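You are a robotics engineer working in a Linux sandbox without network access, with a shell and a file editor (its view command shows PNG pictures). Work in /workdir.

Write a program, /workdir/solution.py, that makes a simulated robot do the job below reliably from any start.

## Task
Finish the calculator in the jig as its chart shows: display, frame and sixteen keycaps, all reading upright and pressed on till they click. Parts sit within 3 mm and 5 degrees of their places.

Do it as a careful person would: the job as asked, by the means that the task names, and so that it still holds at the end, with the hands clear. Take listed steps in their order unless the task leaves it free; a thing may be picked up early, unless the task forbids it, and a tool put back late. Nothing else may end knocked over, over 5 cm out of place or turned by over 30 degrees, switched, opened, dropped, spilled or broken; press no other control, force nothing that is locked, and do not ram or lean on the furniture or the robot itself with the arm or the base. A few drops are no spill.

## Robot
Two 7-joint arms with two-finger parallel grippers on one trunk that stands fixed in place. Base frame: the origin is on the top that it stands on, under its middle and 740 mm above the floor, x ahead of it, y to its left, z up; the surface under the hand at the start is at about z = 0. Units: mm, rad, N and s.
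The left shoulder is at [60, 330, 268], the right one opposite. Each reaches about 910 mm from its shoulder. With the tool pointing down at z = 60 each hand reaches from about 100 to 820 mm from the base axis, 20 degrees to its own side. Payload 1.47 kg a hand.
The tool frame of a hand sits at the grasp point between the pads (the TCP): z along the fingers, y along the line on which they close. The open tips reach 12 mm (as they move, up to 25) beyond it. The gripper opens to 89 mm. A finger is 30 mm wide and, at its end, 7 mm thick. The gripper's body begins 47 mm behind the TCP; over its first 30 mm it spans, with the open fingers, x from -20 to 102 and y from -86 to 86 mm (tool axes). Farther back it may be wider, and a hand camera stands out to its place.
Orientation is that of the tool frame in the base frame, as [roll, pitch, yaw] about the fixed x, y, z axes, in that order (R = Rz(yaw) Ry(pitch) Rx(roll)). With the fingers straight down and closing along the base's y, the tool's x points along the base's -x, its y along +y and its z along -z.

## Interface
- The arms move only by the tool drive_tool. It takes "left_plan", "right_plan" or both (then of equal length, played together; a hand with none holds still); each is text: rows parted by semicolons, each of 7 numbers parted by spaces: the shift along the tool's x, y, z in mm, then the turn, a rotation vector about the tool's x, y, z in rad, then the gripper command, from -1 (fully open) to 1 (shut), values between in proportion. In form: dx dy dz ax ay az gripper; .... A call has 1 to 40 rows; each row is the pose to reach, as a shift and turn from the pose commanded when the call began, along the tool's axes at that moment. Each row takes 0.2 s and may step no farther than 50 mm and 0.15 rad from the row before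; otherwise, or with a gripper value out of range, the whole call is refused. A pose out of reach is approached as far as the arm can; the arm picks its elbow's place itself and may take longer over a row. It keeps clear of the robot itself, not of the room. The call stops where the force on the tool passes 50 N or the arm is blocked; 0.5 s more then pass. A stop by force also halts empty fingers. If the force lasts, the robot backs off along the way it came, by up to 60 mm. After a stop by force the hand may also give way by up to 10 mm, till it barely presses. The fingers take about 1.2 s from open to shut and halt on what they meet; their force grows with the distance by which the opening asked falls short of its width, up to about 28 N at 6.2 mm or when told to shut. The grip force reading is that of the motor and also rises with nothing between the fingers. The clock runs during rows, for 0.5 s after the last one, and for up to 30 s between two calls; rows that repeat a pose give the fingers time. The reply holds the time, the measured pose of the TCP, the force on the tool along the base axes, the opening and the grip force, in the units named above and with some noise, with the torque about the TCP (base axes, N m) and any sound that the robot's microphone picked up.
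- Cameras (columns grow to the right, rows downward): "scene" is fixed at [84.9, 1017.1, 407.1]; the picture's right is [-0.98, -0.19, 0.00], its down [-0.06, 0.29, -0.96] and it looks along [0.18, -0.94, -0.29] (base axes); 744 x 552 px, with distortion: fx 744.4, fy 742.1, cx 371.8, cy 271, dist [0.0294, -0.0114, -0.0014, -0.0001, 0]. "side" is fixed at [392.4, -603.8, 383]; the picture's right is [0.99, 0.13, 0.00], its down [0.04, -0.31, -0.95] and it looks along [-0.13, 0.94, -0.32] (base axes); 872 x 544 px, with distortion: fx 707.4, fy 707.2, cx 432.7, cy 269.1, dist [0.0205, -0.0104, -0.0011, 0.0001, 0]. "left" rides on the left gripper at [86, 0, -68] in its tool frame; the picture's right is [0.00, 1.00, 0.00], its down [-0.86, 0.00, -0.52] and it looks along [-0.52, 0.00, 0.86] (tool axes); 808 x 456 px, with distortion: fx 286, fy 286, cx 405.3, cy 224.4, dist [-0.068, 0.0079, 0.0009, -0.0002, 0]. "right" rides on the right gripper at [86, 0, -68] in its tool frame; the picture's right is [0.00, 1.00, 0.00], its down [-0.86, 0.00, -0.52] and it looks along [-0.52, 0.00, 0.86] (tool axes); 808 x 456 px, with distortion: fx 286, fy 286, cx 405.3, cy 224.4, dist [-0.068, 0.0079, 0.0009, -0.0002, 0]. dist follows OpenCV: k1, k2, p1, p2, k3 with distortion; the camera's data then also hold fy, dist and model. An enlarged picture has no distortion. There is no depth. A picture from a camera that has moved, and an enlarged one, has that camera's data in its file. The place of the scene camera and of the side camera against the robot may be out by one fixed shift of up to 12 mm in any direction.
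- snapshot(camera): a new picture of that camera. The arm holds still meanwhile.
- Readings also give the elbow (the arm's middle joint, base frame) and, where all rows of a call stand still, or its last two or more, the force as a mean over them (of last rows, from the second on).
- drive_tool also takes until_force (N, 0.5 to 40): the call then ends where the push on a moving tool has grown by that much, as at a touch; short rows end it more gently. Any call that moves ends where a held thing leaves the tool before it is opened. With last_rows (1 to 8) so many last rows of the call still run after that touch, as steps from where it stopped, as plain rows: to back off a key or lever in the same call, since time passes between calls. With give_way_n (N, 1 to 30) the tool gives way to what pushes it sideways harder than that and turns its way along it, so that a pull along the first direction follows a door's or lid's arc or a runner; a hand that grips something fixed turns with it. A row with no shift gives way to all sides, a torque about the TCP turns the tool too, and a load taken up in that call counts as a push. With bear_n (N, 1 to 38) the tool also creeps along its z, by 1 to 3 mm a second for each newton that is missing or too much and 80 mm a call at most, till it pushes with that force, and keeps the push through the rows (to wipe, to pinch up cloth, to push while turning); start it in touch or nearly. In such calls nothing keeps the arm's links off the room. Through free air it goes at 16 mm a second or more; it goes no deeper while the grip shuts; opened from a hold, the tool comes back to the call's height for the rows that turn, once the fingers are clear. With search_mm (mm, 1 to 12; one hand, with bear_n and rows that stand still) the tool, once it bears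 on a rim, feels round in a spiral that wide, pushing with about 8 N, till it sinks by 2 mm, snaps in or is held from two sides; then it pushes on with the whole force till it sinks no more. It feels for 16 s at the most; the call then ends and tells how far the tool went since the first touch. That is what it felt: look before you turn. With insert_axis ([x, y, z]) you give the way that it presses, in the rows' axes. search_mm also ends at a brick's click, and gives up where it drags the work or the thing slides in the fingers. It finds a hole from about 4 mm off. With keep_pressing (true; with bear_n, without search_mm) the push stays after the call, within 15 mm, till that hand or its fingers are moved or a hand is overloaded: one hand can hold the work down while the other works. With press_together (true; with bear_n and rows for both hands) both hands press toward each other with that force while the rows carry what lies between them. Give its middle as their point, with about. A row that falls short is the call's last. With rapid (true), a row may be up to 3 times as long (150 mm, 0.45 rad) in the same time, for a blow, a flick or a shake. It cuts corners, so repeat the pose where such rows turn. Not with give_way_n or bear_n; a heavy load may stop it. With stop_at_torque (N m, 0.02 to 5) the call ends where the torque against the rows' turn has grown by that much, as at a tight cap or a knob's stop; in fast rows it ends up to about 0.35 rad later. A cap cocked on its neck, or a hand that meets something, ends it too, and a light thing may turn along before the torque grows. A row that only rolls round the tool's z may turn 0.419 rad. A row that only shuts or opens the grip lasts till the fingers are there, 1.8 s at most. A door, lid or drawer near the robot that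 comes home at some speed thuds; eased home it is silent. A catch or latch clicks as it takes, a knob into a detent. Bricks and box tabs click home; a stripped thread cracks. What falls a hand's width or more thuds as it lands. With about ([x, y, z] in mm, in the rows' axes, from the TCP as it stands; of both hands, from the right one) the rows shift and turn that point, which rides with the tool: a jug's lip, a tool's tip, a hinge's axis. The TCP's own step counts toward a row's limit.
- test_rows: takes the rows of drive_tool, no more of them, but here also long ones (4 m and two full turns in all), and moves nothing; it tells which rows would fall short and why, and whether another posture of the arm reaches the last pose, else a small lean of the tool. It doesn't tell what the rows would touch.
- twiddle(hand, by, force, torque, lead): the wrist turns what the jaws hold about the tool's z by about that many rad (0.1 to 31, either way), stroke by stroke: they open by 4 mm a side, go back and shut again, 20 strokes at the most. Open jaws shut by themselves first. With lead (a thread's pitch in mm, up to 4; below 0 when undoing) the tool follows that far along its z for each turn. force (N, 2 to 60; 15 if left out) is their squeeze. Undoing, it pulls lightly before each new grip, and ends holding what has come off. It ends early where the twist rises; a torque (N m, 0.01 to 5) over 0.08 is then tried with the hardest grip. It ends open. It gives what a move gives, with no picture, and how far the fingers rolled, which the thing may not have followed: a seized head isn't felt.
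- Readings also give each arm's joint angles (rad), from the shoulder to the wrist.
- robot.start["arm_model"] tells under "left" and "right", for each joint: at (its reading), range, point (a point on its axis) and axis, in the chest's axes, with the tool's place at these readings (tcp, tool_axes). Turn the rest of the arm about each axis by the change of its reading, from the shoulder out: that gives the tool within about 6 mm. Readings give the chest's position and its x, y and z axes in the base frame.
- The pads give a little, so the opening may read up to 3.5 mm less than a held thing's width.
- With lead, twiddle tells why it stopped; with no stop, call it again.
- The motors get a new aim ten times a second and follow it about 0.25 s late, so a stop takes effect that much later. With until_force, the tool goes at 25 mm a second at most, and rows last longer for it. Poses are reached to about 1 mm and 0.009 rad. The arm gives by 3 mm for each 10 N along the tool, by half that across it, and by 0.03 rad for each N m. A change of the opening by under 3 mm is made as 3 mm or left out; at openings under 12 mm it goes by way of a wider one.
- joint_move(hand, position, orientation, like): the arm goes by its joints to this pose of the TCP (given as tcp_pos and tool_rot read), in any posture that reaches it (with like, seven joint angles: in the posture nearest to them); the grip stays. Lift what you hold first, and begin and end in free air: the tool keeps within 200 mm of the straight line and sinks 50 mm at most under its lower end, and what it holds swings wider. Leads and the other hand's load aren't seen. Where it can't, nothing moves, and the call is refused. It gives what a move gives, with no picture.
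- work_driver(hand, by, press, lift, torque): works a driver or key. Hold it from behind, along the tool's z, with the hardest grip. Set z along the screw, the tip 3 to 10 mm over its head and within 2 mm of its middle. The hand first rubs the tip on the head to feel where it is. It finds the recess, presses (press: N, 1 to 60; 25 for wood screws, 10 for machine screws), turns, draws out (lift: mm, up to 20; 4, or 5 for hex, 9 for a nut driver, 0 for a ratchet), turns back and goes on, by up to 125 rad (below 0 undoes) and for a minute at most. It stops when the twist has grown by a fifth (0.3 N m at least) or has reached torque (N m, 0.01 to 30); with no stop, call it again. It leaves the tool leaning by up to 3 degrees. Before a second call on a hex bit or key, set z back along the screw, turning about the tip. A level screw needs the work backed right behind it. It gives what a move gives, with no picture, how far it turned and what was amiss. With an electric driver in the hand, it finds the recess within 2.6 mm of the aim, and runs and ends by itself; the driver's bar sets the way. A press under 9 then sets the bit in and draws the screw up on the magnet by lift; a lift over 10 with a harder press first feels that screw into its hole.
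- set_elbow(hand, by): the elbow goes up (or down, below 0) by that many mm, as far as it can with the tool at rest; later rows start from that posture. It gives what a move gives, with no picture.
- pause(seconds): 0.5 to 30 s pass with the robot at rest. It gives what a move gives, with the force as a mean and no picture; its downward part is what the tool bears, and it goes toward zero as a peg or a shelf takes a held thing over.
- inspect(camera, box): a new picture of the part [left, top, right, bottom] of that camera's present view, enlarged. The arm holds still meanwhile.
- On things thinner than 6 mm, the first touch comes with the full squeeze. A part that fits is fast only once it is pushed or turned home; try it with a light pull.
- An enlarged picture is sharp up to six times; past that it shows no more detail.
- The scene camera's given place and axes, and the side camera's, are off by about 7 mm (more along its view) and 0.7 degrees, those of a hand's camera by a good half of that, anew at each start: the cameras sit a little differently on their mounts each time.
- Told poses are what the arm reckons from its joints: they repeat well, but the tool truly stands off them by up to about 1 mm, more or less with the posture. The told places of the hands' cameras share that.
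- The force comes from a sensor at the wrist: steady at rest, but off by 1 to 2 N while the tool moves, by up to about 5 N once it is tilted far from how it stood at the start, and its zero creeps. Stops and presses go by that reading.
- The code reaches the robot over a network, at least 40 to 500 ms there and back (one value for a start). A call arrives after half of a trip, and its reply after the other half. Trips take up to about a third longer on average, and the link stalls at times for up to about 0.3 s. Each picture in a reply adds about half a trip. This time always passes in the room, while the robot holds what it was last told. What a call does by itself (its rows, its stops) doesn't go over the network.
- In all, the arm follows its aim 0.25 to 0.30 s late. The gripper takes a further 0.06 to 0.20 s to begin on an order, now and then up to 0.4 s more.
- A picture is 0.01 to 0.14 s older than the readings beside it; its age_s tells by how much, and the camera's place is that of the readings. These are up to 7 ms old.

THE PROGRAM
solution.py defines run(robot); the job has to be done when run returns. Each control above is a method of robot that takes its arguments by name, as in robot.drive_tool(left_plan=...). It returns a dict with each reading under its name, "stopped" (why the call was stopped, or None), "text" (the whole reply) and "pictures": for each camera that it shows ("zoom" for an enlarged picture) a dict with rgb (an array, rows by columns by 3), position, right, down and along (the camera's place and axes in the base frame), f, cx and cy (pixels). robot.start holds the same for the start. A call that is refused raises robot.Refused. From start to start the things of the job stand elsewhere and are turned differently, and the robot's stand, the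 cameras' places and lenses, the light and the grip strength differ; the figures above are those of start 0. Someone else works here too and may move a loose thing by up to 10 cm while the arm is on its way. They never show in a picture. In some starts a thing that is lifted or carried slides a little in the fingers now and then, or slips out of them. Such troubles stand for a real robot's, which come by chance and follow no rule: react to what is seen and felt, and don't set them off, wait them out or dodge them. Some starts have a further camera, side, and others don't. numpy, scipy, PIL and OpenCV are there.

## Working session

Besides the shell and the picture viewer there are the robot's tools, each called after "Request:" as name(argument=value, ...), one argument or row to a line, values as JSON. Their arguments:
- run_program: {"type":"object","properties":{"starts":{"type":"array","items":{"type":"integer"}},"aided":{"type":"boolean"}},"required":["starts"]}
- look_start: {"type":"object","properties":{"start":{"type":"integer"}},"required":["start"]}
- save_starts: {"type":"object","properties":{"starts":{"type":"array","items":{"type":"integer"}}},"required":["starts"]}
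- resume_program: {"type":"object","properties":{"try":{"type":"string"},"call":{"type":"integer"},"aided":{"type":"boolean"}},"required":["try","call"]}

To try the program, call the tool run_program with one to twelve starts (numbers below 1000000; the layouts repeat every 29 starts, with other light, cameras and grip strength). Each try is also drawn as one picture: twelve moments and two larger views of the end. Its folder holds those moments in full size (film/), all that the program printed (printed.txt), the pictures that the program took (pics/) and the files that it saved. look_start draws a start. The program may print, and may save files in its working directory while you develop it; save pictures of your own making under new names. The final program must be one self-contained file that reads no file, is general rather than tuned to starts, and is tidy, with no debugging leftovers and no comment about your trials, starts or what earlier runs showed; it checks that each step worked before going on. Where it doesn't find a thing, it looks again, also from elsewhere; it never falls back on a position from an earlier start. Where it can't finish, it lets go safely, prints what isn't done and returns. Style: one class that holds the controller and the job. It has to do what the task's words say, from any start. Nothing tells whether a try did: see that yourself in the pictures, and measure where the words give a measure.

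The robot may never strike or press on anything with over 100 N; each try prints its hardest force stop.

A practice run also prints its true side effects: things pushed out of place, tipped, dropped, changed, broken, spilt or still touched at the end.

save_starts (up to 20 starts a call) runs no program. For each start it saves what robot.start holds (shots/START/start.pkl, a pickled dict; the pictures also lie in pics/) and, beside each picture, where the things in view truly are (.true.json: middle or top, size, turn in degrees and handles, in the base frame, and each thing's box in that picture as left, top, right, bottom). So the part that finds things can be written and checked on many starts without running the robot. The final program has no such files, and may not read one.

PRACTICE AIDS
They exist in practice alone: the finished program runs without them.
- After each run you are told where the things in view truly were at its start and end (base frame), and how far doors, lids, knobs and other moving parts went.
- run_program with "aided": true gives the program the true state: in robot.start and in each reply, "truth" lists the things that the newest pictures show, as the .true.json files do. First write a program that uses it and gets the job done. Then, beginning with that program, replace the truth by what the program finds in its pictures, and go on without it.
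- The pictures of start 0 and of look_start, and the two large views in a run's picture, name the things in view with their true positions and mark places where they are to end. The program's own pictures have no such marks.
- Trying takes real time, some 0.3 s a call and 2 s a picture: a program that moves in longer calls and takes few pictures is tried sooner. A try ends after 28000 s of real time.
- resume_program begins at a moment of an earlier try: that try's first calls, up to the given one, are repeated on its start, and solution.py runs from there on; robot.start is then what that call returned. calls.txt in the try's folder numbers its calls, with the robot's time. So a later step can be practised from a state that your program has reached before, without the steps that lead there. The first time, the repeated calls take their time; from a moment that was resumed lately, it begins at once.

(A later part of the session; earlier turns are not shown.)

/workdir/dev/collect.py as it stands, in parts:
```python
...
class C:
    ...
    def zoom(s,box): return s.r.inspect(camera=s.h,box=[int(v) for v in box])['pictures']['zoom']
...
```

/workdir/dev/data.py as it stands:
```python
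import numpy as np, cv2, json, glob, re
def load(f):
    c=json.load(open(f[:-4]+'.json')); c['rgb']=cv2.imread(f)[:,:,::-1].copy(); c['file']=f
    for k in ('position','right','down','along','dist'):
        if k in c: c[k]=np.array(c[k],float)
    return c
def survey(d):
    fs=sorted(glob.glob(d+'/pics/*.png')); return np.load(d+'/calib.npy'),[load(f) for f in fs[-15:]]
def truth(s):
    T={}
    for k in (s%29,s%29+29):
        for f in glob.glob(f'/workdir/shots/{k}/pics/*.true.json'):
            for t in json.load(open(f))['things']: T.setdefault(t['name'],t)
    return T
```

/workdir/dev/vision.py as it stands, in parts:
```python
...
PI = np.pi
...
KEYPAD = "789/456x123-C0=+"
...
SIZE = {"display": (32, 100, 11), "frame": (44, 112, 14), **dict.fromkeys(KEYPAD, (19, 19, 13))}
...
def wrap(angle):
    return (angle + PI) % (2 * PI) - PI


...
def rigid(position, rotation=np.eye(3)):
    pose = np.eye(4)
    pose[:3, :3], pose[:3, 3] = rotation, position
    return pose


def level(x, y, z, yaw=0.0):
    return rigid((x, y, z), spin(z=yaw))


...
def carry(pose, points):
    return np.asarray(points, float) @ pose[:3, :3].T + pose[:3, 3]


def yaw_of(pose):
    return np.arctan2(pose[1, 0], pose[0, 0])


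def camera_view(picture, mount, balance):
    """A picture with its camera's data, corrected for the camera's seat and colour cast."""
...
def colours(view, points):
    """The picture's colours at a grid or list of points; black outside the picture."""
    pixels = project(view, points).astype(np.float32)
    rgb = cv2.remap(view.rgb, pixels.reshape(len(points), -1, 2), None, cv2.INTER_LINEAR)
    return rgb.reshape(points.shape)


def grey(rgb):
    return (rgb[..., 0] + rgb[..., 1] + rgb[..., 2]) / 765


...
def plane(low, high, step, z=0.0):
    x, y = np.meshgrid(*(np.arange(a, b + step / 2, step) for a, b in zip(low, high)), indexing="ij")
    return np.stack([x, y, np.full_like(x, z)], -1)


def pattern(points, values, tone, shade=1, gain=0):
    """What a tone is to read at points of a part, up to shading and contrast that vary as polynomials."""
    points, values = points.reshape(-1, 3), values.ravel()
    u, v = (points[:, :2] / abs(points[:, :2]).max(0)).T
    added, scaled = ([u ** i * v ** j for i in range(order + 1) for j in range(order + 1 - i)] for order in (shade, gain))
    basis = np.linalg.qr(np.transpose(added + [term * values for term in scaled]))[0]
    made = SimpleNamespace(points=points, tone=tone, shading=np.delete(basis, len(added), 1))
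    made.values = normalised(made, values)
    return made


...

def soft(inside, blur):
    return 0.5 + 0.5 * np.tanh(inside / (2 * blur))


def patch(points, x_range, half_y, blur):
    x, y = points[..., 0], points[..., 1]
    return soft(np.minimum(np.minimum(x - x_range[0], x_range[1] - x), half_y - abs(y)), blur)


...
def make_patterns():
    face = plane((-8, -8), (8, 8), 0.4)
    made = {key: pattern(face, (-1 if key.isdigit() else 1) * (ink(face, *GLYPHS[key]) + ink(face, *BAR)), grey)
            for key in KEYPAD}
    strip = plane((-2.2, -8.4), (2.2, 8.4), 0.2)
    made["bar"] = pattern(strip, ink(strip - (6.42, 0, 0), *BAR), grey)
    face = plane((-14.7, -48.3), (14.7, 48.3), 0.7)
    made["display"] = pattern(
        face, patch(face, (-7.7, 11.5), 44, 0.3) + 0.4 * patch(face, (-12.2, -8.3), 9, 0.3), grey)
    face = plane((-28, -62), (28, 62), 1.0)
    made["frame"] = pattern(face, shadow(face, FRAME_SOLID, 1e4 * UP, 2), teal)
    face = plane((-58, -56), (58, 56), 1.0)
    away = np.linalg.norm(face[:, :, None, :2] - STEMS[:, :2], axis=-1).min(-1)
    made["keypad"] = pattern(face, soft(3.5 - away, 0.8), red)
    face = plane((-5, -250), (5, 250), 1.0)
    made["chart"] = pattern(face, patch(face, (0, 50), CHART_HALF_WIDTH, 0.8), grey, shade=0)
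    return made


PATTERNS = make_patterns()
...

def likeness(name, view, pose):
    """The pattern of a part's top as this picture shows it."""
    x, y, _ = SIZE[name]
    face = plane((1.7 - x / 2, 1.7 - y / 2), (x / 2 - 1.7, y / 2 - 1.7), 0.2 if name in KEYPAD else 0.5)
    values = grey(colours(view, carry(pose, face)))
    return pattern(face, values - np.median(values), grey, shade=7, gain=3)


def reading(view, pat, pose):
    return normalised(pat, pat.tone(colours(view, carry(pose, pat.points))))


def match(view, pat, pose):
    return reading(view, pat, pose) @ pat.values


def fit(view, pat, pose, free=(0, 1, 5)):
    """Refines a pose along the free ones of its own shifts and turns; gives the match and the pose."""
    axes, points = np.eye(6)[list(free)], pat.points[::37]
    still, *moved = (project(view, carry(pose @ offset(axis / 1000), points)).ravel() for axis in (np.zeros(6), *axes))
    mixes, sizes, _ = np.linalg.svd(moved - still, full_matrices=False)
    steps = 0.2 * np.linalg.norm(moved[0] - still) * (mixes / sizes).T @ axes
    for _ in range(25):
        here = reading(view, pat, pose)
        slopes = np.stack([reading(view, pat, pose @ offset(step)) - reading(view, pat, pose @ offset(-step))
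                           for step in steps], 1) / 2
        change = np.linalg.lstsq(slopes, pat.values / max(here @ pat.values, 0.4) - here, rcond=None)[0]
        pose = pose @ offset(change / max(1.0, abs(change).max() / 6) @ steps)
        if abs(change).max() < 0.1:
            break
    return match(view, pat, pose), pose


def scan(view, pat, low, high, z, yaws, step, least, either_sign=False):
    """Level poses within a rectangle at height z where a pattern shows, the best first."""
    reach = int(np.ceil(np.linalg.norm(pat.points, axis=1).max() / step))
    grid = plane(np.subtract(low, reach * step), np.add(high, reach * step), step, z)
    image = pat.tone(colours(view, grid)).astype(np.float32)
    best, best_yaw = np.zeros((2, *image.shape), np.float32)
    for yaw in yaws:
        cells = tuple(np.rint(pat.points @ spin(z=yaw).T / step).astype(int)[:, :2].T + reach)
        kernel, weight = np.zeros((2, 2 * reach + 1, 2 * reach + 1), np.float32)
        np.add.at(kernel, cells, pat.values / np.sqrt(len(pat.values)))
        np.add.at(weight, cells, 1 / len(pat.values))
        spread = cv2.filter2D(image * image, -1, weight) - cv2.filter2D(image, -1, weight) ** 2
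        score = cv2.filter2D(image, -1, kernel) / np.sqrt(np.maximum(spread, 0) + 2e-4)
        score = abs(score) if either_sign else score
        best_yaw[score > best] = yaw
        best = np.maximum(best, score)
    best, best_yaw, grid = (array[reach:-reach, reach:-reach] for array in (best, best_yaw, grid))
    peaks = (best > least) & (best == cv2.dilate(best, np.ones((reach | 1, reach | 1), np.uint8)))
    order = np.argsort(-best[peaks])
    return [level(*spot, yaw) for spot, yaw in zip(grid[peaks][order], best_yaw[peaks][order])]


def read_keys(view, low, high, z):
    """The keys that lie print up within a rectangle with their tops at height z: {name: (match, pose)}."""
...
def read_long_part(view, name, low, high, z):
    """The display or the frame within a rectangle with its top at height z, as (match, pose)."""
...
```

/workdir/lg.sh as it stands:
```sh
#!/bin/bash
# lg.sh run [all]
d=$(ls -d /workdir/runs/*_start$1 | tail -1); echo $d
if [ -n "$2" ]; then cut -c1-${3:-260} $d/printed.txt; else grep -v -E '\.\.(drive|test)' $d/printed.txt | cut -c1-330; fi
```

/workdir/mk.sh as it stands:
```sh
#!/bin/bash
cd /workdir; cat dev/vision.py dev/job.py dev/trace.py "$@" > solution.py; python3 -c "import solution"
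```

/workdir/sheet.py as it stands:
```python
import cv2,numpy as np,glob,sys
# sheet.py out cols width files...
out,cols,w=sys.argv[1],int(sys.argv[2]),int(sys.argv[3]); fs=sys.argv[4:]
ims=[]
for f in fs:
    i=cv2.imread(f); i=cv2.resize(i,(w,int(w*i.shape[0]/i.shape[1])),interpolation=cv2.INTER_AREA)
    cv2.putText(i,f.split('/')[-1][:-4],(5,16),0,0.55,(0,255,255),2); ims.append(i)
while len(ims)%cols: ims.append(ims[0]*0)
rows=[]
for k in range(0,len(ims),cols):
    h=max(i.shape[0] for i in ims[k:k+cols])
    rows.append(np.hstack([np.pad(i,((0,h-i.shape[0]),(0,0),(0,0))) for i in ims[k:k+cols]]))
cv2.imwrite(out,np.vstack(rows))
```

```bash
cd /workdir; ls runs/014_start0/pics | grep zoom.png | sort -n | tail -6 | tr '\n' ' '; a=$(ls runs/014_start0/pics | grep zoom.png | sort -n | tail -6 | head -4| sed 's#^#runs/014_start0/pics/#'); b=$(ls runs/014_start1/pics | grep zoom.png | sort -n | tail -2 | sed 's#^#runs/014_start1/pics/#'); python3 sheet.py /tmp/a.png 3 520 $a $b; ./lg.sh 1 all 330 | awk '$1>=304 && $1<=345 || /\.\.test/' | grep -v '^Tr' | head -30
```

```text
067_zoom.png 078_zoom.png 085_zoom.png 092_zoom.png 099_zoom.png 104_zoom.png   304      ..drive 1  <[323.2 483.2  56.1] h1.58 p0.00> F [1.6, -2.2, 2.8] w 18.7 q [ 0.1 -0.2 -0.6  2.8 -0.3  0.5  1.3] elb 563.0 
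  304  194 bear_down 12 0.2 -> None (array([323.2, 483.2,  56.1]), True)
  304  194 press_home -> True 
  305      ..drive 2  <[322.2 483.5  55.3] h1.57 p0.00> F [-0.4, -0.5, 1.2] w 22.1 q [ 0.1 -0.2 -0.7  2.8 -0.3  0.5  1.2] elb 563.0 
  307      ..drive 3  <[322.4 483.4  85.4] h1.57 p0.01> F [0.3, -0.2, 0.0] w 22.1 q [ 0.  -0.4 -0.6  2.8 -0.3  0.7  1.3] elb 558.2 
  307  195 install 5 -> True 
           ..test <[204.8 344.8  30.5] h1.33 p0.00> left hand would fall short: row 7, 8 (row 7: joint 4 at its end (1 is at the shoulder); short by 17.0 mm and 0.0 rad; another posture of the arm reaches the last pose)
           ..test <[204.8 344.8  30.5] h-1.82 p0.00> left hand would fall short: row 16, 17 (row 16: joint 2, 4 at its end (1 is at the shoulder); short by 14.0 mm and 0.0 rad; another posture of the arm reaches the last pose)
           ..test <[204.8 344.8  30.5] h-0.24 p0.00> left hand would fall short: row 18, 19 (row 18: joint 2, 4 at its end (1 is at the shoulder); short by 14.0 mm and 0.0 rad; another posture of the arm reaches the last pose)
           ..test <[206.1 349.6  30.5] h1.33 p0.00> left hand would fall short: row 6, 7 (row 6: joint 2, 4 at its end (1 is at the shoulder); short by 12.0 mm and 0.0 rad; another posture of the arm reaches the last pose)
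           ..test <[203.6 339.9  30.5] h1.33 p0.00> left hand would fall short: row 7, 8 (row 7: joint 2, 4 at its end (1 is at the shoulder); short by 16.0 mm and 0.0 rad; another posture of the arm reaches the last pose)
           ..test <[203.6 339.9  30.5] h-1.82 p0.00> left hand would fall short: row 16, 17 (row 16: joint 4 at its end (1 is at the shoulder); short by 19.0 mm and 0.0 rad; another posture of the arm reaches the last pose)
           ..test <[206.1 349.6  30.5] h-1.82 p0.00> left hand would fall short: row 16, 17 (row 16: joint 2, 4 at its end (1 is at the shoulder); short by 13.0 mm and 0.0 rad; another posture of the arm reaches the last pose)
           ..test <[209.7 343.6  30.5] h-0.24 p0.00> left hand would fall short: row 18, 19 (row 18: joint 4 at its end (1 is at the shoulder); short by 18.0 mm and 0.0 rad; another posture of the arm reaches the last pose)
           ..test <[200.  346.   30.5] h-0.24 p0.00> left hand would fall short: row 19, 20 (row 19: joint 2, 4 at its end (1 is at the shoulder); short by 18.0 mm and 0.0 rad; another posture of the arm reaches the last pose)
           ..test <[206.1 349.6  30. ] h1.33 p-0.20> left hand would fall short: row 7 (row 7: the arm would meet the robot's body; short by 16.0 mm and 0.0 rad; another posture of the arm reaches the last pose)
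           ..test <[203.6 340.   30. ] h1.33 p0.20> left hand would fall short: row 7, 8 (row 7: joint 4 at its end (1 is at the shoulder); short by 30.0 mm and 0.0 rad; no clear posture reaches the last pose from here; it does with the tool turned by [0.07, 0.244, 0.052] rad about the base axes)
           ..test <[203.6 340.   30. ] h-1.82 p-0.20> left hand would fall short: row 16, 17 (row 16: joint 4 at its end (1 is at the shoulder); short by 31.0 mm and 0.0 rad; no clear posture reaches the last pose from here; it does with the tool turned by [-0.262, 0.07, 0.0] rad about the base axes)
           ..test <[206.1 349.6  30. ] h-1.82 p0.20> left hand would fall short: row 17 (row 17: the arm would meet the robot's body; short by 16.0 mm and 0.0 rad; another posture of the arm reaches the last pose)
  308  202 plan_direct 6 -> G(6 w19.0 [-1.49 -0.   17.65] r-0.20/0.0) 
  319      ..drive 19  <[217.7 341.7  64.4] h-0.24 p-0.20> F [0.4, -0.3, 0.1] w 29.9 q [ 0.1 -0.7 -0.2  3.1 -0.2  1.  -0.1] elb 518.0 
  321      ..drive 1  <[211.1 342.5  44.2] h-0.25 p-0.20> F [-0.3, -0.2, 0.0] w 29.9 q [ 0.3 -0.7 -0.5  3.2 -0.5  0.9  0. ] elb 520.0 
  322      ..drive 3 {'until_force': 8} <[209.  342.9  30.1] h-0.25 p-0.20> F [0.1, -0.3, -0.2] w 29.9 q [ 0.4 -0.7 -0.7  3.2 -0.7  0.9  0.2] elb 518.9 
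  324      ..drive 4  <[209.1 343.   30.2] h-0.25 p-0.20> F [0.1, -0.4, 0.0] w 0.0 q [ 0.4 -0.7 -0.7  3.2 -0.7  0.9  0.2] elb 518.0 
  327      ..drive 4  <[209.  343.   30.2] h-0.25 p-0.20> F [0.0, -0.2, 0.1] w 29.9 q [ 0.4 -0.7 -0.7  3.2 -0.7  0.9  0.2] elb 519.0 
  328      ..drive 2  <[216.  341.7  65.1] h-0.25 p-0.20> F [0.3, -0.1, -0.1] w 29.9 q [ 0.5 -0.9 -0.7  3.1 -0.6  1.1  0.2] elb 489.9 
  328  207 pick G(6 w19.0 [-1.49 -0.   17.65] r-0.20/0.0) -> False 
           ..test <[204.1 344.5  30.5] h1.32 p0.00> left hand would fall short: row 18, 19 (row 18: joint 4 at its end (1 is at the shoulder); short by 19.0 mm and 0.0 rad; no clear posture reaches the last pose from here; it does with the tool turned by [0.07, 0.262, 0.0] rad about the base axes)
           ..test <[204.1 344.5  30.5] h-1.82 p0.00> left hand would fall short: row 18, 19 (row 18: joint 4 at its end (1 is at the shoulder); short by 19.0 mm and 0.0 rad; no clear posture reaches the last pose from here; it does with the tool turned by [-0.262, 0.07, 0.0] rad about the base axes)
           ..test <[204.1 344.5  30.5] h-0.25 p0.00> left hand would fall short: row 6, 7 (row 6: joint 4 at its end (1 is at the shoulder); short by 19.0 mm and 0.0 rad; another posture of the arm reaches the last pose)
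```

View /tmp/a.png

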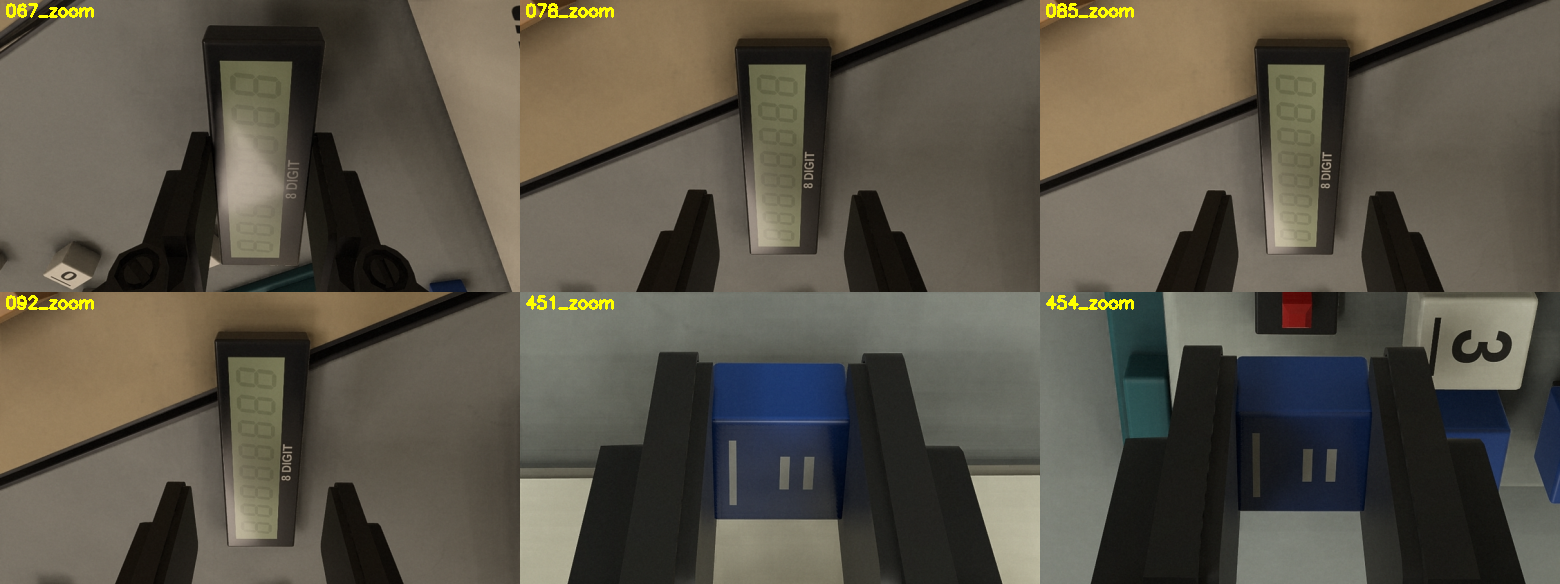

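```bash
cd /workdir; ./lg.sh 1 all 200 | awk '$1>=329 && $1<=372' | grep -v '^Tr' | head -14; grep -n -E '^ *(2[0-9][0-9]) ' runs/014_start1/calls.txt | head -3 | cut -c1-150; ls runs/014_start1/pics | grep zoom.png | sort -n | awk -F_ '$1>195 && $1<300' | tr '\n' ' '
```

```text
  330  213 plan_direct 6 -> G(6 w19.0 [-1.49 -0.   17.65] r-0.20/0.0) 
  337      ..drive 5  <[216.1 341.7  65.3] h-0.25 p-0.19> F [0.0, -0.6, 0.1] w 29.9 q [ 0.1 -0.8 -0.2  3.1 -0.3  1.  -0.1] elb 513.0 
  342      ..drive 15  <[284.3 305.8 219.5] h-1.57 p0.00> F [0.0, -0.2, -0.4] w 29.9 q [ 0.5 -1.  -0.3  2.8 -0.3  1.3 -1.2] elb 474.9 
  342  219 look_around 6 [204.1 344.5  13. ] -> None 
  342  219 pick G(6 w19.0 [-1.49 -0.   17.65] r-0.20/0.0) -> False 
  342  223 plan_direct 6 -> None 
  342  234 plan_rescue 6 -> G(6 w19.0 [-1.95 -0.   19.64] r-0.34/-0.0) 
  359      ..drive 10  <[164.4 260.5  65.5] h-1.57 p-0.35> F [0.5, -0.8, 0.1] w 29.9 q [ 1.6 -1.2 -1.   3.1 -0.9  1.5  0. ] elb 407.0 
  361      ..drive 1  <[163.1 268.   44.5] h-1.57 p-0.35> F [0.9, -0.5, 0.2] w 29.9 q [ 1.6 -1.1 -1.   3.2 -1.   1.5  0. ] elb 420.1 
  363      ..drive 3 {'until_force': 8} <[164.2 273.3  30.8] h-1.57 p-0.36> F [0.0, -0.1, 0.1] w 29.9 q [ 1.7 -1.3 -1.3  3.2 -1.3  1.7  0.1] elb 357.0 
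  365      ..drive 4  <[163.4 273.6  30.7] h-1.57 p-0.35> F [0.2, 0.1, -0.3] w 18.7 q [ 1.7 -1.3 -1.3  3.2 -1.2  1.7  0.1] elb 357.2 
  367      ..drive 4  <[163.1 264.4  55. ] h-1.57 p-0.35> F [0.2, -0.2, -0.4] w 18.7 q [ 1.8 -1.4 -1.2  3.1 -1.1  1.7  0.2] elb 351.0 
  367  239 pick G(6 w19.0 [-1.95 -0.   19.64] r-0.34/-0.0) -> True 
  370      ..drive 11  <[344.8 315.1  54.9] h-1.00 p-0.35> F [-0.1, -0.3, 0.1] w 18.7 q [ 1.7 -1.2 -1.5  2.6 -1.2  1.7  0.2] elb 379.9 
200:200 326.8 s drive_tool
201:201 328.1 s drive_tool
202:202 329.6 s set_elbow
198_zoom.png 204_zoom.png 206_zoom.png 230_zoom.png 254_zoom.png 257_zoom.png 258_zoom.png 271_zoom.png 287_zoom.png 292_zoom.png 294_zoom.png 
```

```bash
cd /workdir; python3 - <<'E'
s=open('dev/vision.py').read()
def swap(start,end,new):
    global s
    a=s.index(start); b=s.index(end,a)
    s=s[:a]+new+s[b:]
swap("def pattern(","def soft",'''def pattern(points, values, tone, levelled=True):
    """What a tone is to read at points of a part, up to brightness, contrast and, if levelled, even shading."""
    flat = points.reshape(-1, 3)
    shading = np.linalg.qr(np.c_[np.ones(len(flat)), flat[:, :2 * levelled]])[0]
    made = SimpleNamespace(points=points, tone=tone, shading=shading)
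    made.values = normalised(made, values)
    return made


def normalised(pat, values):
    values = values.ravel() - pat.shading @ (pat.shading.T @ values.ravel())
    return values / np.sqrt(values @ values + 1e-5 * len(values))


def edges(values, faint):
    """A grid's fine detail at even contrast, which shade and glare hardly change."""
    detail = values - cv2.GaussianBlur(values, (0, 0), 4)
    return detail / np.sqrt(cv2.GaussianBlur(detail * detail, (0, 0), 6) + faint ** 2)


def print_edges(rgb):
    return edges(grey(rgb), 0.015)


def screen_edges(rgb):
    return edges(grey(rgb) + (rgb[..., 1] - rgb[..., 2]) / 128, 0.03)


''')
s=s.replace("grey, shade=0)","grey, False)")
swap("def likeness","def reading",'''def likeness(name, view, pose):
    """The pattern of a part's top as this picture shows it."""
    x, y, _ = SIZE[name]
    step, tone = (0.2, print_edges) if name in KEYPAD else (0.4, screen_edges)
    face = plane((1.5 - x / 2, 1.5 - y / 2), (x / 2 - 1.5, y / 2 - 1.5), step)
    return pattern(face, tone(colours(view, carry(pose, face))), tone)


''')
s=s.replace("pat.points[::37]","pat.points.reshape(-1, 3)[::37]")
s=s.replace('''    reach = int(np.ceil(np.linalg.norm(pat.points, axis=1).max() / step))''','''    points = pat.points.reshape(-1, 3)
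    reach = int(np.ceil(np.linalg.norm(points, axis=1).max() / step))''').replace("np.rint(pat.points @ spin","np.rint(points @ spin")
s=s.replace('''    face = plane((-14.7, -48.3), (14.7, 48.3), 0.7)
    made["display"] = pattern(
        face, patch(face, (-7.7, 11.5), 44, 0.3) + 0.4 * patch(face, (-12.2, -8.3), 9, 0.3), grey)
''','''    face = plane((-14.7, -48.3), (14.7, 48.3), 0.7)
    screen = patch(face, (-7.7, 11.5), 44, 0.3) + 0.4 * patch(face, (-12.2, -8.3), 9, 0.3)
    made["display"] = pattern(face, screen, grey)
    made["screen"] = pattern(face, edges(0.4 * screen, 0.03), screen_edges)
''')
open('dev/vision.py','w').write(s)
E
cat > /tmp/h.py <<'E'
import sys,pickle,time; sys.path.insert(0,'dev')
from data import *; from vision import *
np.set_printoptions(suppress=True,precision=2)
def load_run(run,st,m):
    d=f'runs/{run}_start{st}/pics/'
    S=pickle.load(open(f'shots/{st}/start.pkl','rb')); T0=rigid(S['left_tcp_pos'],Rotation.from_euler('xyz',S['left_tool_rot']).as_matrix())
    seat=np.linalg.inv(T0)@camera_view(S['pictures']['left'],m,1).pose
    fs=sorted(glob.glob(d+'*zoom.png'),key=lambda f:int(f.split('/')[-1].split('_')[0]))
    return seat,fs
if __name__=='__main__':
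  for run,st,m in (('014',0,[-0.008,-1.225,5.694,0.002,0.001,-0.006]),('014',1,[-2.972,3.513,2.414,-0.011,0.002,-0.007])):
    m=np.array(m); seat,fs=load_run(run,st,m); pat=None
    for f in fs[19:]:
        v=camera_view(load(f),m,1); t=v.pose@np.linalg.inv(seat); z=t[2,3]
        if z>100: continue
        if 60<z<68:
            c=carry(t,[0,0,52])[:2]; ks=read_keys(v,c-10,c+10,13); pat=None
            if ks: key=list(ks)[0]; sc,pose=ks[key]
            else:
                key='display'; sc,pose=read_long_part(v,key,c-15,c+15,11)
                if pose is None: continue
                a=[fit(v,PATTERNS['screen'],p) for p in (pose,pose@level(3.8,0,0,PI))]
                print(f[-12:],'display',round(sc,2),pose[:2,3],[(round(s,2),p[:2,3],round(yaw_of(p),3)) for s,p in a])
                sc,pose=max(a,key=lambda e:e[0])
                if sc<0.6: continue
            rel=np.linalg.inv(t)@pose; rel[:3,3]=[0,0,17.5]; pat=likeness(key,v,pose)
        elif pat:
            t0=time.time(); out=[]
            for z0 in (0,-4,4):
                p=max([t@rigid((x,0,z0))@rel for x in np.arange(-8,8,.5)],key=lambda q:match(v,pat,q)); ac=int(abs(rel[1,1])>0.7)
                s,p=fit(v,pat,p,(0,1,2,3+ac,5))
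                r=np.linalg.inv(t)@p; out.append('%.3f %s %5.1f'%(s,r[:3,3],np.degrees(r[0,2])))
            print(key,'    ',' | '.join(out[:2]),'%.1f'%(time.time()-t0))
E
python3 /tmp/h.py
```

```text
061_zoom.png display 0.81 [476.47 355.04] [(np.float64(0.88), array([476.82, 354.64]), np.float64(2.649)), (np.float64(0.73), array([473.34, 356.56]), np.float64(-0.494))]
display      0.902 [ 0.28  0.08 16.82]   0.1 | 0.902 [ 0.27  0.08 16.83]   0.1 1.3
078_zoom.png display 0.8 [440.03 404.06] [(np.float64(0.88), array([440.24, 403.78]), np.float64(2.733)), (np.float64(0.73), array([436.58, 405.41]), np.float64(-0.409))]
085_zoom.png display 0.8 [439.67 404.32] [(np.float64(0.88), array([440.22, 403.77]), np.float64(2.733)), (np.float64(0.74), array([436.56, 405.39]), np.float64(-0.41))]
092_zoom.png display 0.8 [439.31 404.32] [(np.float64(0.88), array([440.06, 403.56]), np.float64(2.733)), (np.float64(0.73), array([436.39, 405.19]), np.float64(-0.41))]
099_zoom.png display 0.8 [439.15 404.27] [(np.float64(0.88), array([440.23, 403.73]), np.float64(2.733)), (np.float64(0.73), array([436.57, 405.39]), np.float64(-0.409))]
060_zoom.png display 0.93 [363.11 606.38] [(np.float64(0.9), array([363.1 , 606.37]), np.float64(-0.154)), (np.float64(0.85), array([366.9 , 605.77]), np.float64(2.988))]
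display      0.971 [ 0.09  0.19 17.28]   0.1 | 0.971 [ 0.09  0.19 17.28]   0.1 1.1
display      0.973 [ 0.12  0.17 17.24]   0.1 | 0.973 [ 0.12  0.17 17.24]   0.1 1.5
080_zoom.png display 0.57 [359.61 331.56] [(np.float64(0.33), array([357.95, 332.91]), np.float64(-1.842)), (np.float64(0.37), array([356.62, 328.23]), np.float64(1.332))]
7      0.909 [-1.26  0.14 18.28]  -0.2 | 0.909 [-1.25  0.14 18.27]  -0.3 0.4
7      0.885 [-1.05  0.12 18.08]  -0.4 | 0.885 [-1.02  0.12 18.05]  -0.5 0.5
8      0.893 [-1.04  0.13 17.91]  -0.0 | 0.893 [-1.04  0.13 17.91]  -0.0 0.3
8      0.896 [-0.81  0.14 17.65]  -0.4 | 0.896 [-0.83  0.14 17.66]  -0.4 0.4
9      0.903 [-0.22  0.11 17.26]   0.1 | 0.904 [-0.26  0.11 17.31]   0.2 0.3
9      0.905 [-0.22  0.14 17.28]   0.0 | 0.905 [-0.23  0.14 17.28]   0.0 0.3
/      0.834 [-0.82  0.17 18.58]  -0.4 | 0.692 [-1.15  0.17 18.66]   5.4 0.8
/      0.909 [-0.46  0.19 18.19]  -0.1 | 0.909 [-0.48  0.19 18.21]  -0.1 0.4
4      0.913 [-0.72  0.14 17.85]   1.2 | 0.913 [-0.65  0.14 17.78]   1.1 0.3
4      0.907 [-1.26  0.15 18.39]   1.6 | 0.907 [-1.1   0.15 18.23]   1.5 0.4
5      0.918 [ 0.55  0.14 18.1 ]   0.1 | 0.919 [ 0.54  0.14 18.12]   0.1 0.3
5      0.927 [ 0.58  0.15 18.03]   0.0 | 0.927 [ 0.56  0.15 18.05]   0.0 0.3
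254_zoom.png display 0.55 [191.48 356.05] [(np.float64(0.41), array([191.44, 355.84]), np.float64(1.292)), (np.float64(0.41), array([192.47, 359.59]), np.float64(-1.841))]
6      0.847 [-1.37  0.13 18.03]   0.2 | 0.847 [-1.36  0.13 18.02]   0.3 0.4
6      0.893 [-0.93  0.12 17.59]  -0.1 | 0.893 [-0.94  0.12 17.6 ]  -0.1 0.4
x      0.867 [-0.52  0.18 17.36]  -0.1 | 0.867 [-0.6   0.18 17.45]   0.0 0.4
x      0.911 [-0.11  0.13 16.92]  -0.3 | 0.911 [-0.13  0.13 16.95]  -0.3 0.3
1      0.892 [-2.02  0.19 17.92] -11.6 | 0.891 [-2.08  0.19 17.99] -11.4 0.4
1      0.894 [-1.96  0.17 17.86] -11.7 | 0.895 [-1.98  0.17 17.88] -11.7 0.3
2      0.901 [-0.64  0.18 17.38]   0.2 | 0.901 [-0.64  0.18 17.38]   0.3 0.4
2      0.907 [-0.45  0.2  17.18]  -0.1 | 0.907 [-0.45  0.19 17.18]  -0.1 0.3
3      0.919 [ 0.18  0.19 17.34]  -0.3 | 0.919 [ 0.18  0.19 17.34]  -0.2 0.3
3      0.912 [ 0.3   0.19 17.27]  -0.3 | 0.912 [ 0.28  0.19 17.29]  -0.3 0.3
-      0.755 [-1.04  0.14 18.06]   0.1 | 0.756 [-1.09  0.14 18.12]   0.2 0.4
-      0.865 [-1.04  0.18 18.07]   0.3 | 0.865 [-0.99  0.18 18.01]   0.3 0.3
C      0.939 [-1.23  0.15 16.98]  -0.3 | 0.939 [-1.25  0.15 17.  ]  -0.3 0.4
C      0.930 [-1.29  0.13 17.06]  -0.2 | 0.930 [-1.32  0.13 17.09]  -0.2 0.4
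0      0.905 [ 0.75  0.17 16.96]   0.1 | 0.905 [ 0.69  0.18 17.02]   0.2 0.3
0      0.911 [ 0.85  0.13 16.85]  -0.1 | 0.911 [ 0.79  0.14 16.91]   0.0 0.3
=      0.864 [-1.17  0.24 17.5 ]  -0.3 | 0.864 [-1.16  0.24 17.48]  -0.3 0.4
=      0.930 [-0.91  0.23 17.26]  -0.2 | 0.931 [-0.92  0.23 17.26]  -0.2 0.3
```

```bash
cd /workdir; sed -i 's/return edges(grey(rgb), 0.015)/return edges(grey(rgb), 0.035)/' dev/vision.py; python3 /tmp/h.py | grep -v zoom | cut -c1-50 | paste - - - ; cat > /tmp/d.py <<'E'
import sys,time; sys.path.insert(0,'dev')
from data import *; from vision import *
def lab(v,p):
    g=grey(colours(v,carry(p,plane((-12,-9),(-8.5,9),0.25)))); return abs(np.diff(g,axis=1)).mean()*100
for s in range(10):
    x,ps=survey(f'runs/012_start{s}'); T=truth(s)['display module']; out=[]
    for p in ps[::5]:
        v=camera_view(p,x[3:],1); cy=v.pose[1,3]
        for r in scan(v,PATTERNS['display'],(20,cy-280),(590,cy+20),11,np.arange(0,PI,PI/36),1.5,0.45)[:3]:
            for q in (r,r@level(3.8,0,0,PI)):
                q=max((q@level(a,b,0) for a in range(-8,9,2) for b in range(-8,9,2)),key=lambda m:match(v,PATTERNS['display'],m))
                a,q=fit(v,PATTERNS['display'],q); b,q=fit(v,PATTERNS['screen'],q)
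                near=np.linalg.norm(q[:2,3]-T['centre'][:2])<6; ok=abs(wrap(yaw_of(q)-np.radians(T['yaw']+90)))<0.1
                if a+b>1.15 or near: out.append('%s %.2f %.2f %.1f'%('T' if near and ok else 'flip' if near else 'x',a,b,lab(v,q)))
    print(s,' | '.join(out))
E
python3 /tmp/d.py
```

```text
display      0.902 [ 0.28  0.08 16.82]   0.1 | 0.9	display      0.971 [ 0.09  0.19 17.28]   0.1 | 0.9	display      0.973 [ 0.12  0.17 17.24]   0.1 | 0.9
7      0.945 [-1.2   0.13 18.21]  -0.1 | 0.945 [-1	7      0.930 [-1.04  0.11 18.08]  -0.3 | 0.930 [-0	8      0.932 [-0.98  0.13 17.85]   0.0 | 0.932 [-1
8      0.931 [-0.79  0.14 17.63]  -0.2 | 0.931 [-0	9      0.936 [-0.2   0.11 17.26]   0.2 | 0.937 [-0	9      0.942 [-0.22  0.14 17.27]   0.1 | 0.942 [-0
/      0.892 [-0.69  0.17 18.44]  -0.3 | 0.753 [-0	/      0.937 [-0.44  0.19 18.17]  -0.2 | 0.938 [-0	4      0.944 [-0.56  0.13 17.68]   1.0 | 0.944 [-0
4      0.943 [-0.72  0.13 17.83]   1.2 | 0.943 [-0	5      0.944 [ 0.59  0.15 18.06]   0.2 | 0.945 [ 0	5      0.951 [ 0.57  0.15 18.04]   0.1 | 0.951 [ 0
6      0.879 [-1.3   0.13 17.96]   0.3 | 0.878 [-1	6      0.924 [-0.92  0.12 17.58]   0.0 | 0.924 [-0	x      0.898 [-0.4   0.17 17.24]  -0.2 | 0.899 [-0
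x      0.930 [-0.06  0.13 16.87]  -0.3 | 0.931 [-0	1      0.922 [-2.01  0.19 17.92] -11.5 | 0.921 [-2	1      0.927 [-1.9   0.16 17.79] -11.7 | 0.928 [-1
2      0.937 [-0.59  0.18 17.33]   0.4 | 0.937 [-0	2      0.939 [-0.51  0.19 17.25]   0.1 | 0.939 [-0	3      0.953 [ 0.18  0.19 17.34]  -0.1 | 0.953 [ 0
3      0.944 [ 0.27  0.19 17.31]  -0.2 | 0.944 [ 0	-      0.860 [-1.    0.15 18.01]   0.1 | 0.860 [-1	-      0.914 [-0.95  0.18 17.97]   0.3 | 0.912 [-0
C      0.954 [-1.19  0.15 16.94]  -0.4 | 0.954 [-1	C      0.942 [-1.23  0.13 16.99]  -0.2 | 0.942 [-1	0      0.940 [ 0.79  0.17 16.92]   0.2 | 0.940 [ 0
0      0.939 [ 0.9   0.13 16.8 ]  -0.0 | 0.939 [ 0	=      0.923 [-1.04  0.23 17.36]  -0.3 | 0.923 [-1	=      0.953 [-0.78  0.22 17.13]  -0.3 | 0.954 [-0
0 T 0.98 0.88 0.7 | flip 0.96 0.86 0.2 | x 0.77 0.53 0.1 | x 0.69 0.52 0.7 | x 0.75 0.55 0.1 | x 0.77 0.57 0.1 | x 0.73 0.51 0.4 | x 0.77 0.57 0.0 | x 0.73 0.51 0.5 | x 0.72 0.50 0.6 | x 0.75 0.56 0.1 | x 0.78 0.59 0.0 | x 0.79 0.61 0.0 | x 0.65 0.53 0.1 | x 0.75 0.54 0.1
1 flip 0.93 0.84 0.2 | T 0.98 0.91 0.7 | x 0.68 0.55 0.7 | x 0.75 0.57 0.1 | x 0.76 0.56 0.1 | x 0.80 0.53 0.1 | x 0.80 0.60 0.1 | x 0.77 0.57 0.1 | x 0.72 0.51 0.6 | x 0.76 0.57 0.1 | x 0.72 0.52 0.6 | x 0.78 0.60 0.0 | x 0.79 0.61 0.1 | x 0.64 0.55 0.2 | x 0.64 0.53 0.3
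2 flip 0.92 0.84 0.1 | T 0.98 0.92 0.8 | x 0.70 0.50 0.5 | x 0.75 0.52 0.1 | x 0.80 0.56 0.0 | x 0.77 0.57 0.0 | x 0.72 0.51 0.5 | x 0.73 0.54 0.6 | x 0.76 0.60 0.1 | x 0.76 0.56 0.1 | x 0.71 0.51 0.5 | x 0.79 0.59 0.0 | x 0.79 0.60 0.0 | x 0.68 0.53 0.1 | x 0.68 0.54 0.2 | x 0.64 0.54 0.3 | x 0.69 0.54 0.1
3 T 0.99 0.93 0.7 | flip 0.92 0.85 0.1 | x 0.72 0.51 0.0 | x 0.77 0.55 0.1 | x 0.75 0.54 0.0 | x 0.71 0.47 0.6 | x 0.72 0.52 0.7 | x 0.75 0.58 0.1 | x 0.74 0.53 0.1 | x 0.70 0.47 0.6 | x 0.79 0.62 0.0 | x 0.79 0.63 0.0 | x 0.65 0.55 0.2 | x 0.65 0.54 0.3 | x 0.69 0.58 0.2 | x 0.63 0.56 0.3
4 flip 0.96 0.86 0.1 | T 0.98 0.90 0.5 | x 0.68 0.50 0.8 | x 0.74 0.52 0.1 | x 0.74 0.58 0.0 | flip 0.97 0.91 0.1 | T 0.99 0.94 1.5 | x 0.75 0.48 0.1 | x 0.76 0.50 0.1 | x 0.79 0.59 0.0 | x 0.80 0.65 0.0 | x 0.69 0.56 0.1 | x 0.65 0.56 0.3
5 T 0.99 0.92 0.6 | x 0.91 0.85 0.1 | x 0.69 0.50 0.6 | x 0.74 0.53 0.1 | x 0.74 0.52 0.0 | x 0.72 0.50 0.6 | x 0.75 0.56 0.1 | x 0.76 0.54 0.1 | x 0.72 0.48 0.5 | x 0.76 0.55 0.1 | x 0.71 0.48 0.5 | x 0.78 0.61 0.0 | x 0.79 0.62 0.0 | x 0.80 0.62 0.1 | x 0.68 0.51 0.1 | x 0.69 0.55 0.1 | x 0.64 0.54 0.3
6 T 0.99 0.94 0.7 | flip 0.93 0.86 0.1 | x 0.69 0.56 0.6 | x 0.76 0.58 0.1 | x 0.74 0.51 0.0 | x 0.78 0.57 0.0 | x 0.74 0.51 0.5 | x 0.76 0.56 0.1 | x 0.72 0.49 0.4 | x 0.72 0.50 0.6 | x 0.74 0.56 0.1 | x 0.77 0.61 0.0 | x 0.78 0.62 0.0 | x 0.68 0.58 0.1 | x 0.67 0.54 0.2 | x 0.67 0.52 0.1 | x 0.62 0.53 0.3
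7 flip 0.95 0.82 0.1 | T 0.97 0.86 0.4 | x 0.71 0.51 0.6 | x 0.76 0.53 0.1 | x 0.81 0.54 0.1 | x 0.76 0.49 0.1 | x 0.74 0.43 0.4 | x 0.77 0.51 0.1 | x 0.73 0.44 0.5 | x 0.72 0.48 0.8 | x 0.73 0.51 0.1 | x 0.81 0.54 0.1 | x 0.80 0.57 0.1 | x 0.66 0.52 0.1
8 flip 0.89 0.85 0.2 | T 0.98 0.94 1.6 | x 0.66 0.57 1.5 | x 0.74 0.59 0.1 | x 0.76 0.54 0.1 | x 0.76 0.50 0.1 | x 0.74 0.49 0.1 | x 0.72 0.46 0.5 | x 0.72 0.49 0.1 | x 0.81 0.60 0.0 | x 0.81 0.66 0.0 | x 0.78 0.60 0.0 | x 0.77 0.52 0.0 | x 0.71 0.57 0.1 | x 0.67 0.57 0.3
9 flip 0.94 0.80 0.1 | T 0.97 0.86 0.3 | x 0.72 0.52 0.4 | x 0.77 0.54 0.1 | x 0.75 0.50 0.0 | x 0.74 0.57 0.5 | x 0.77 0.62 0.1 | x 0.78 0.60 0.1 | x 0.74 0.55 0.5 | x 0.78 0.59 0.1 | x 0.74 0.56 0.4 | x 0.78 0.57 0.0 | x 0.78 0.55 0.1 | x 0.67 0.53 0.1 | x 0.67 0.51 0.2
```

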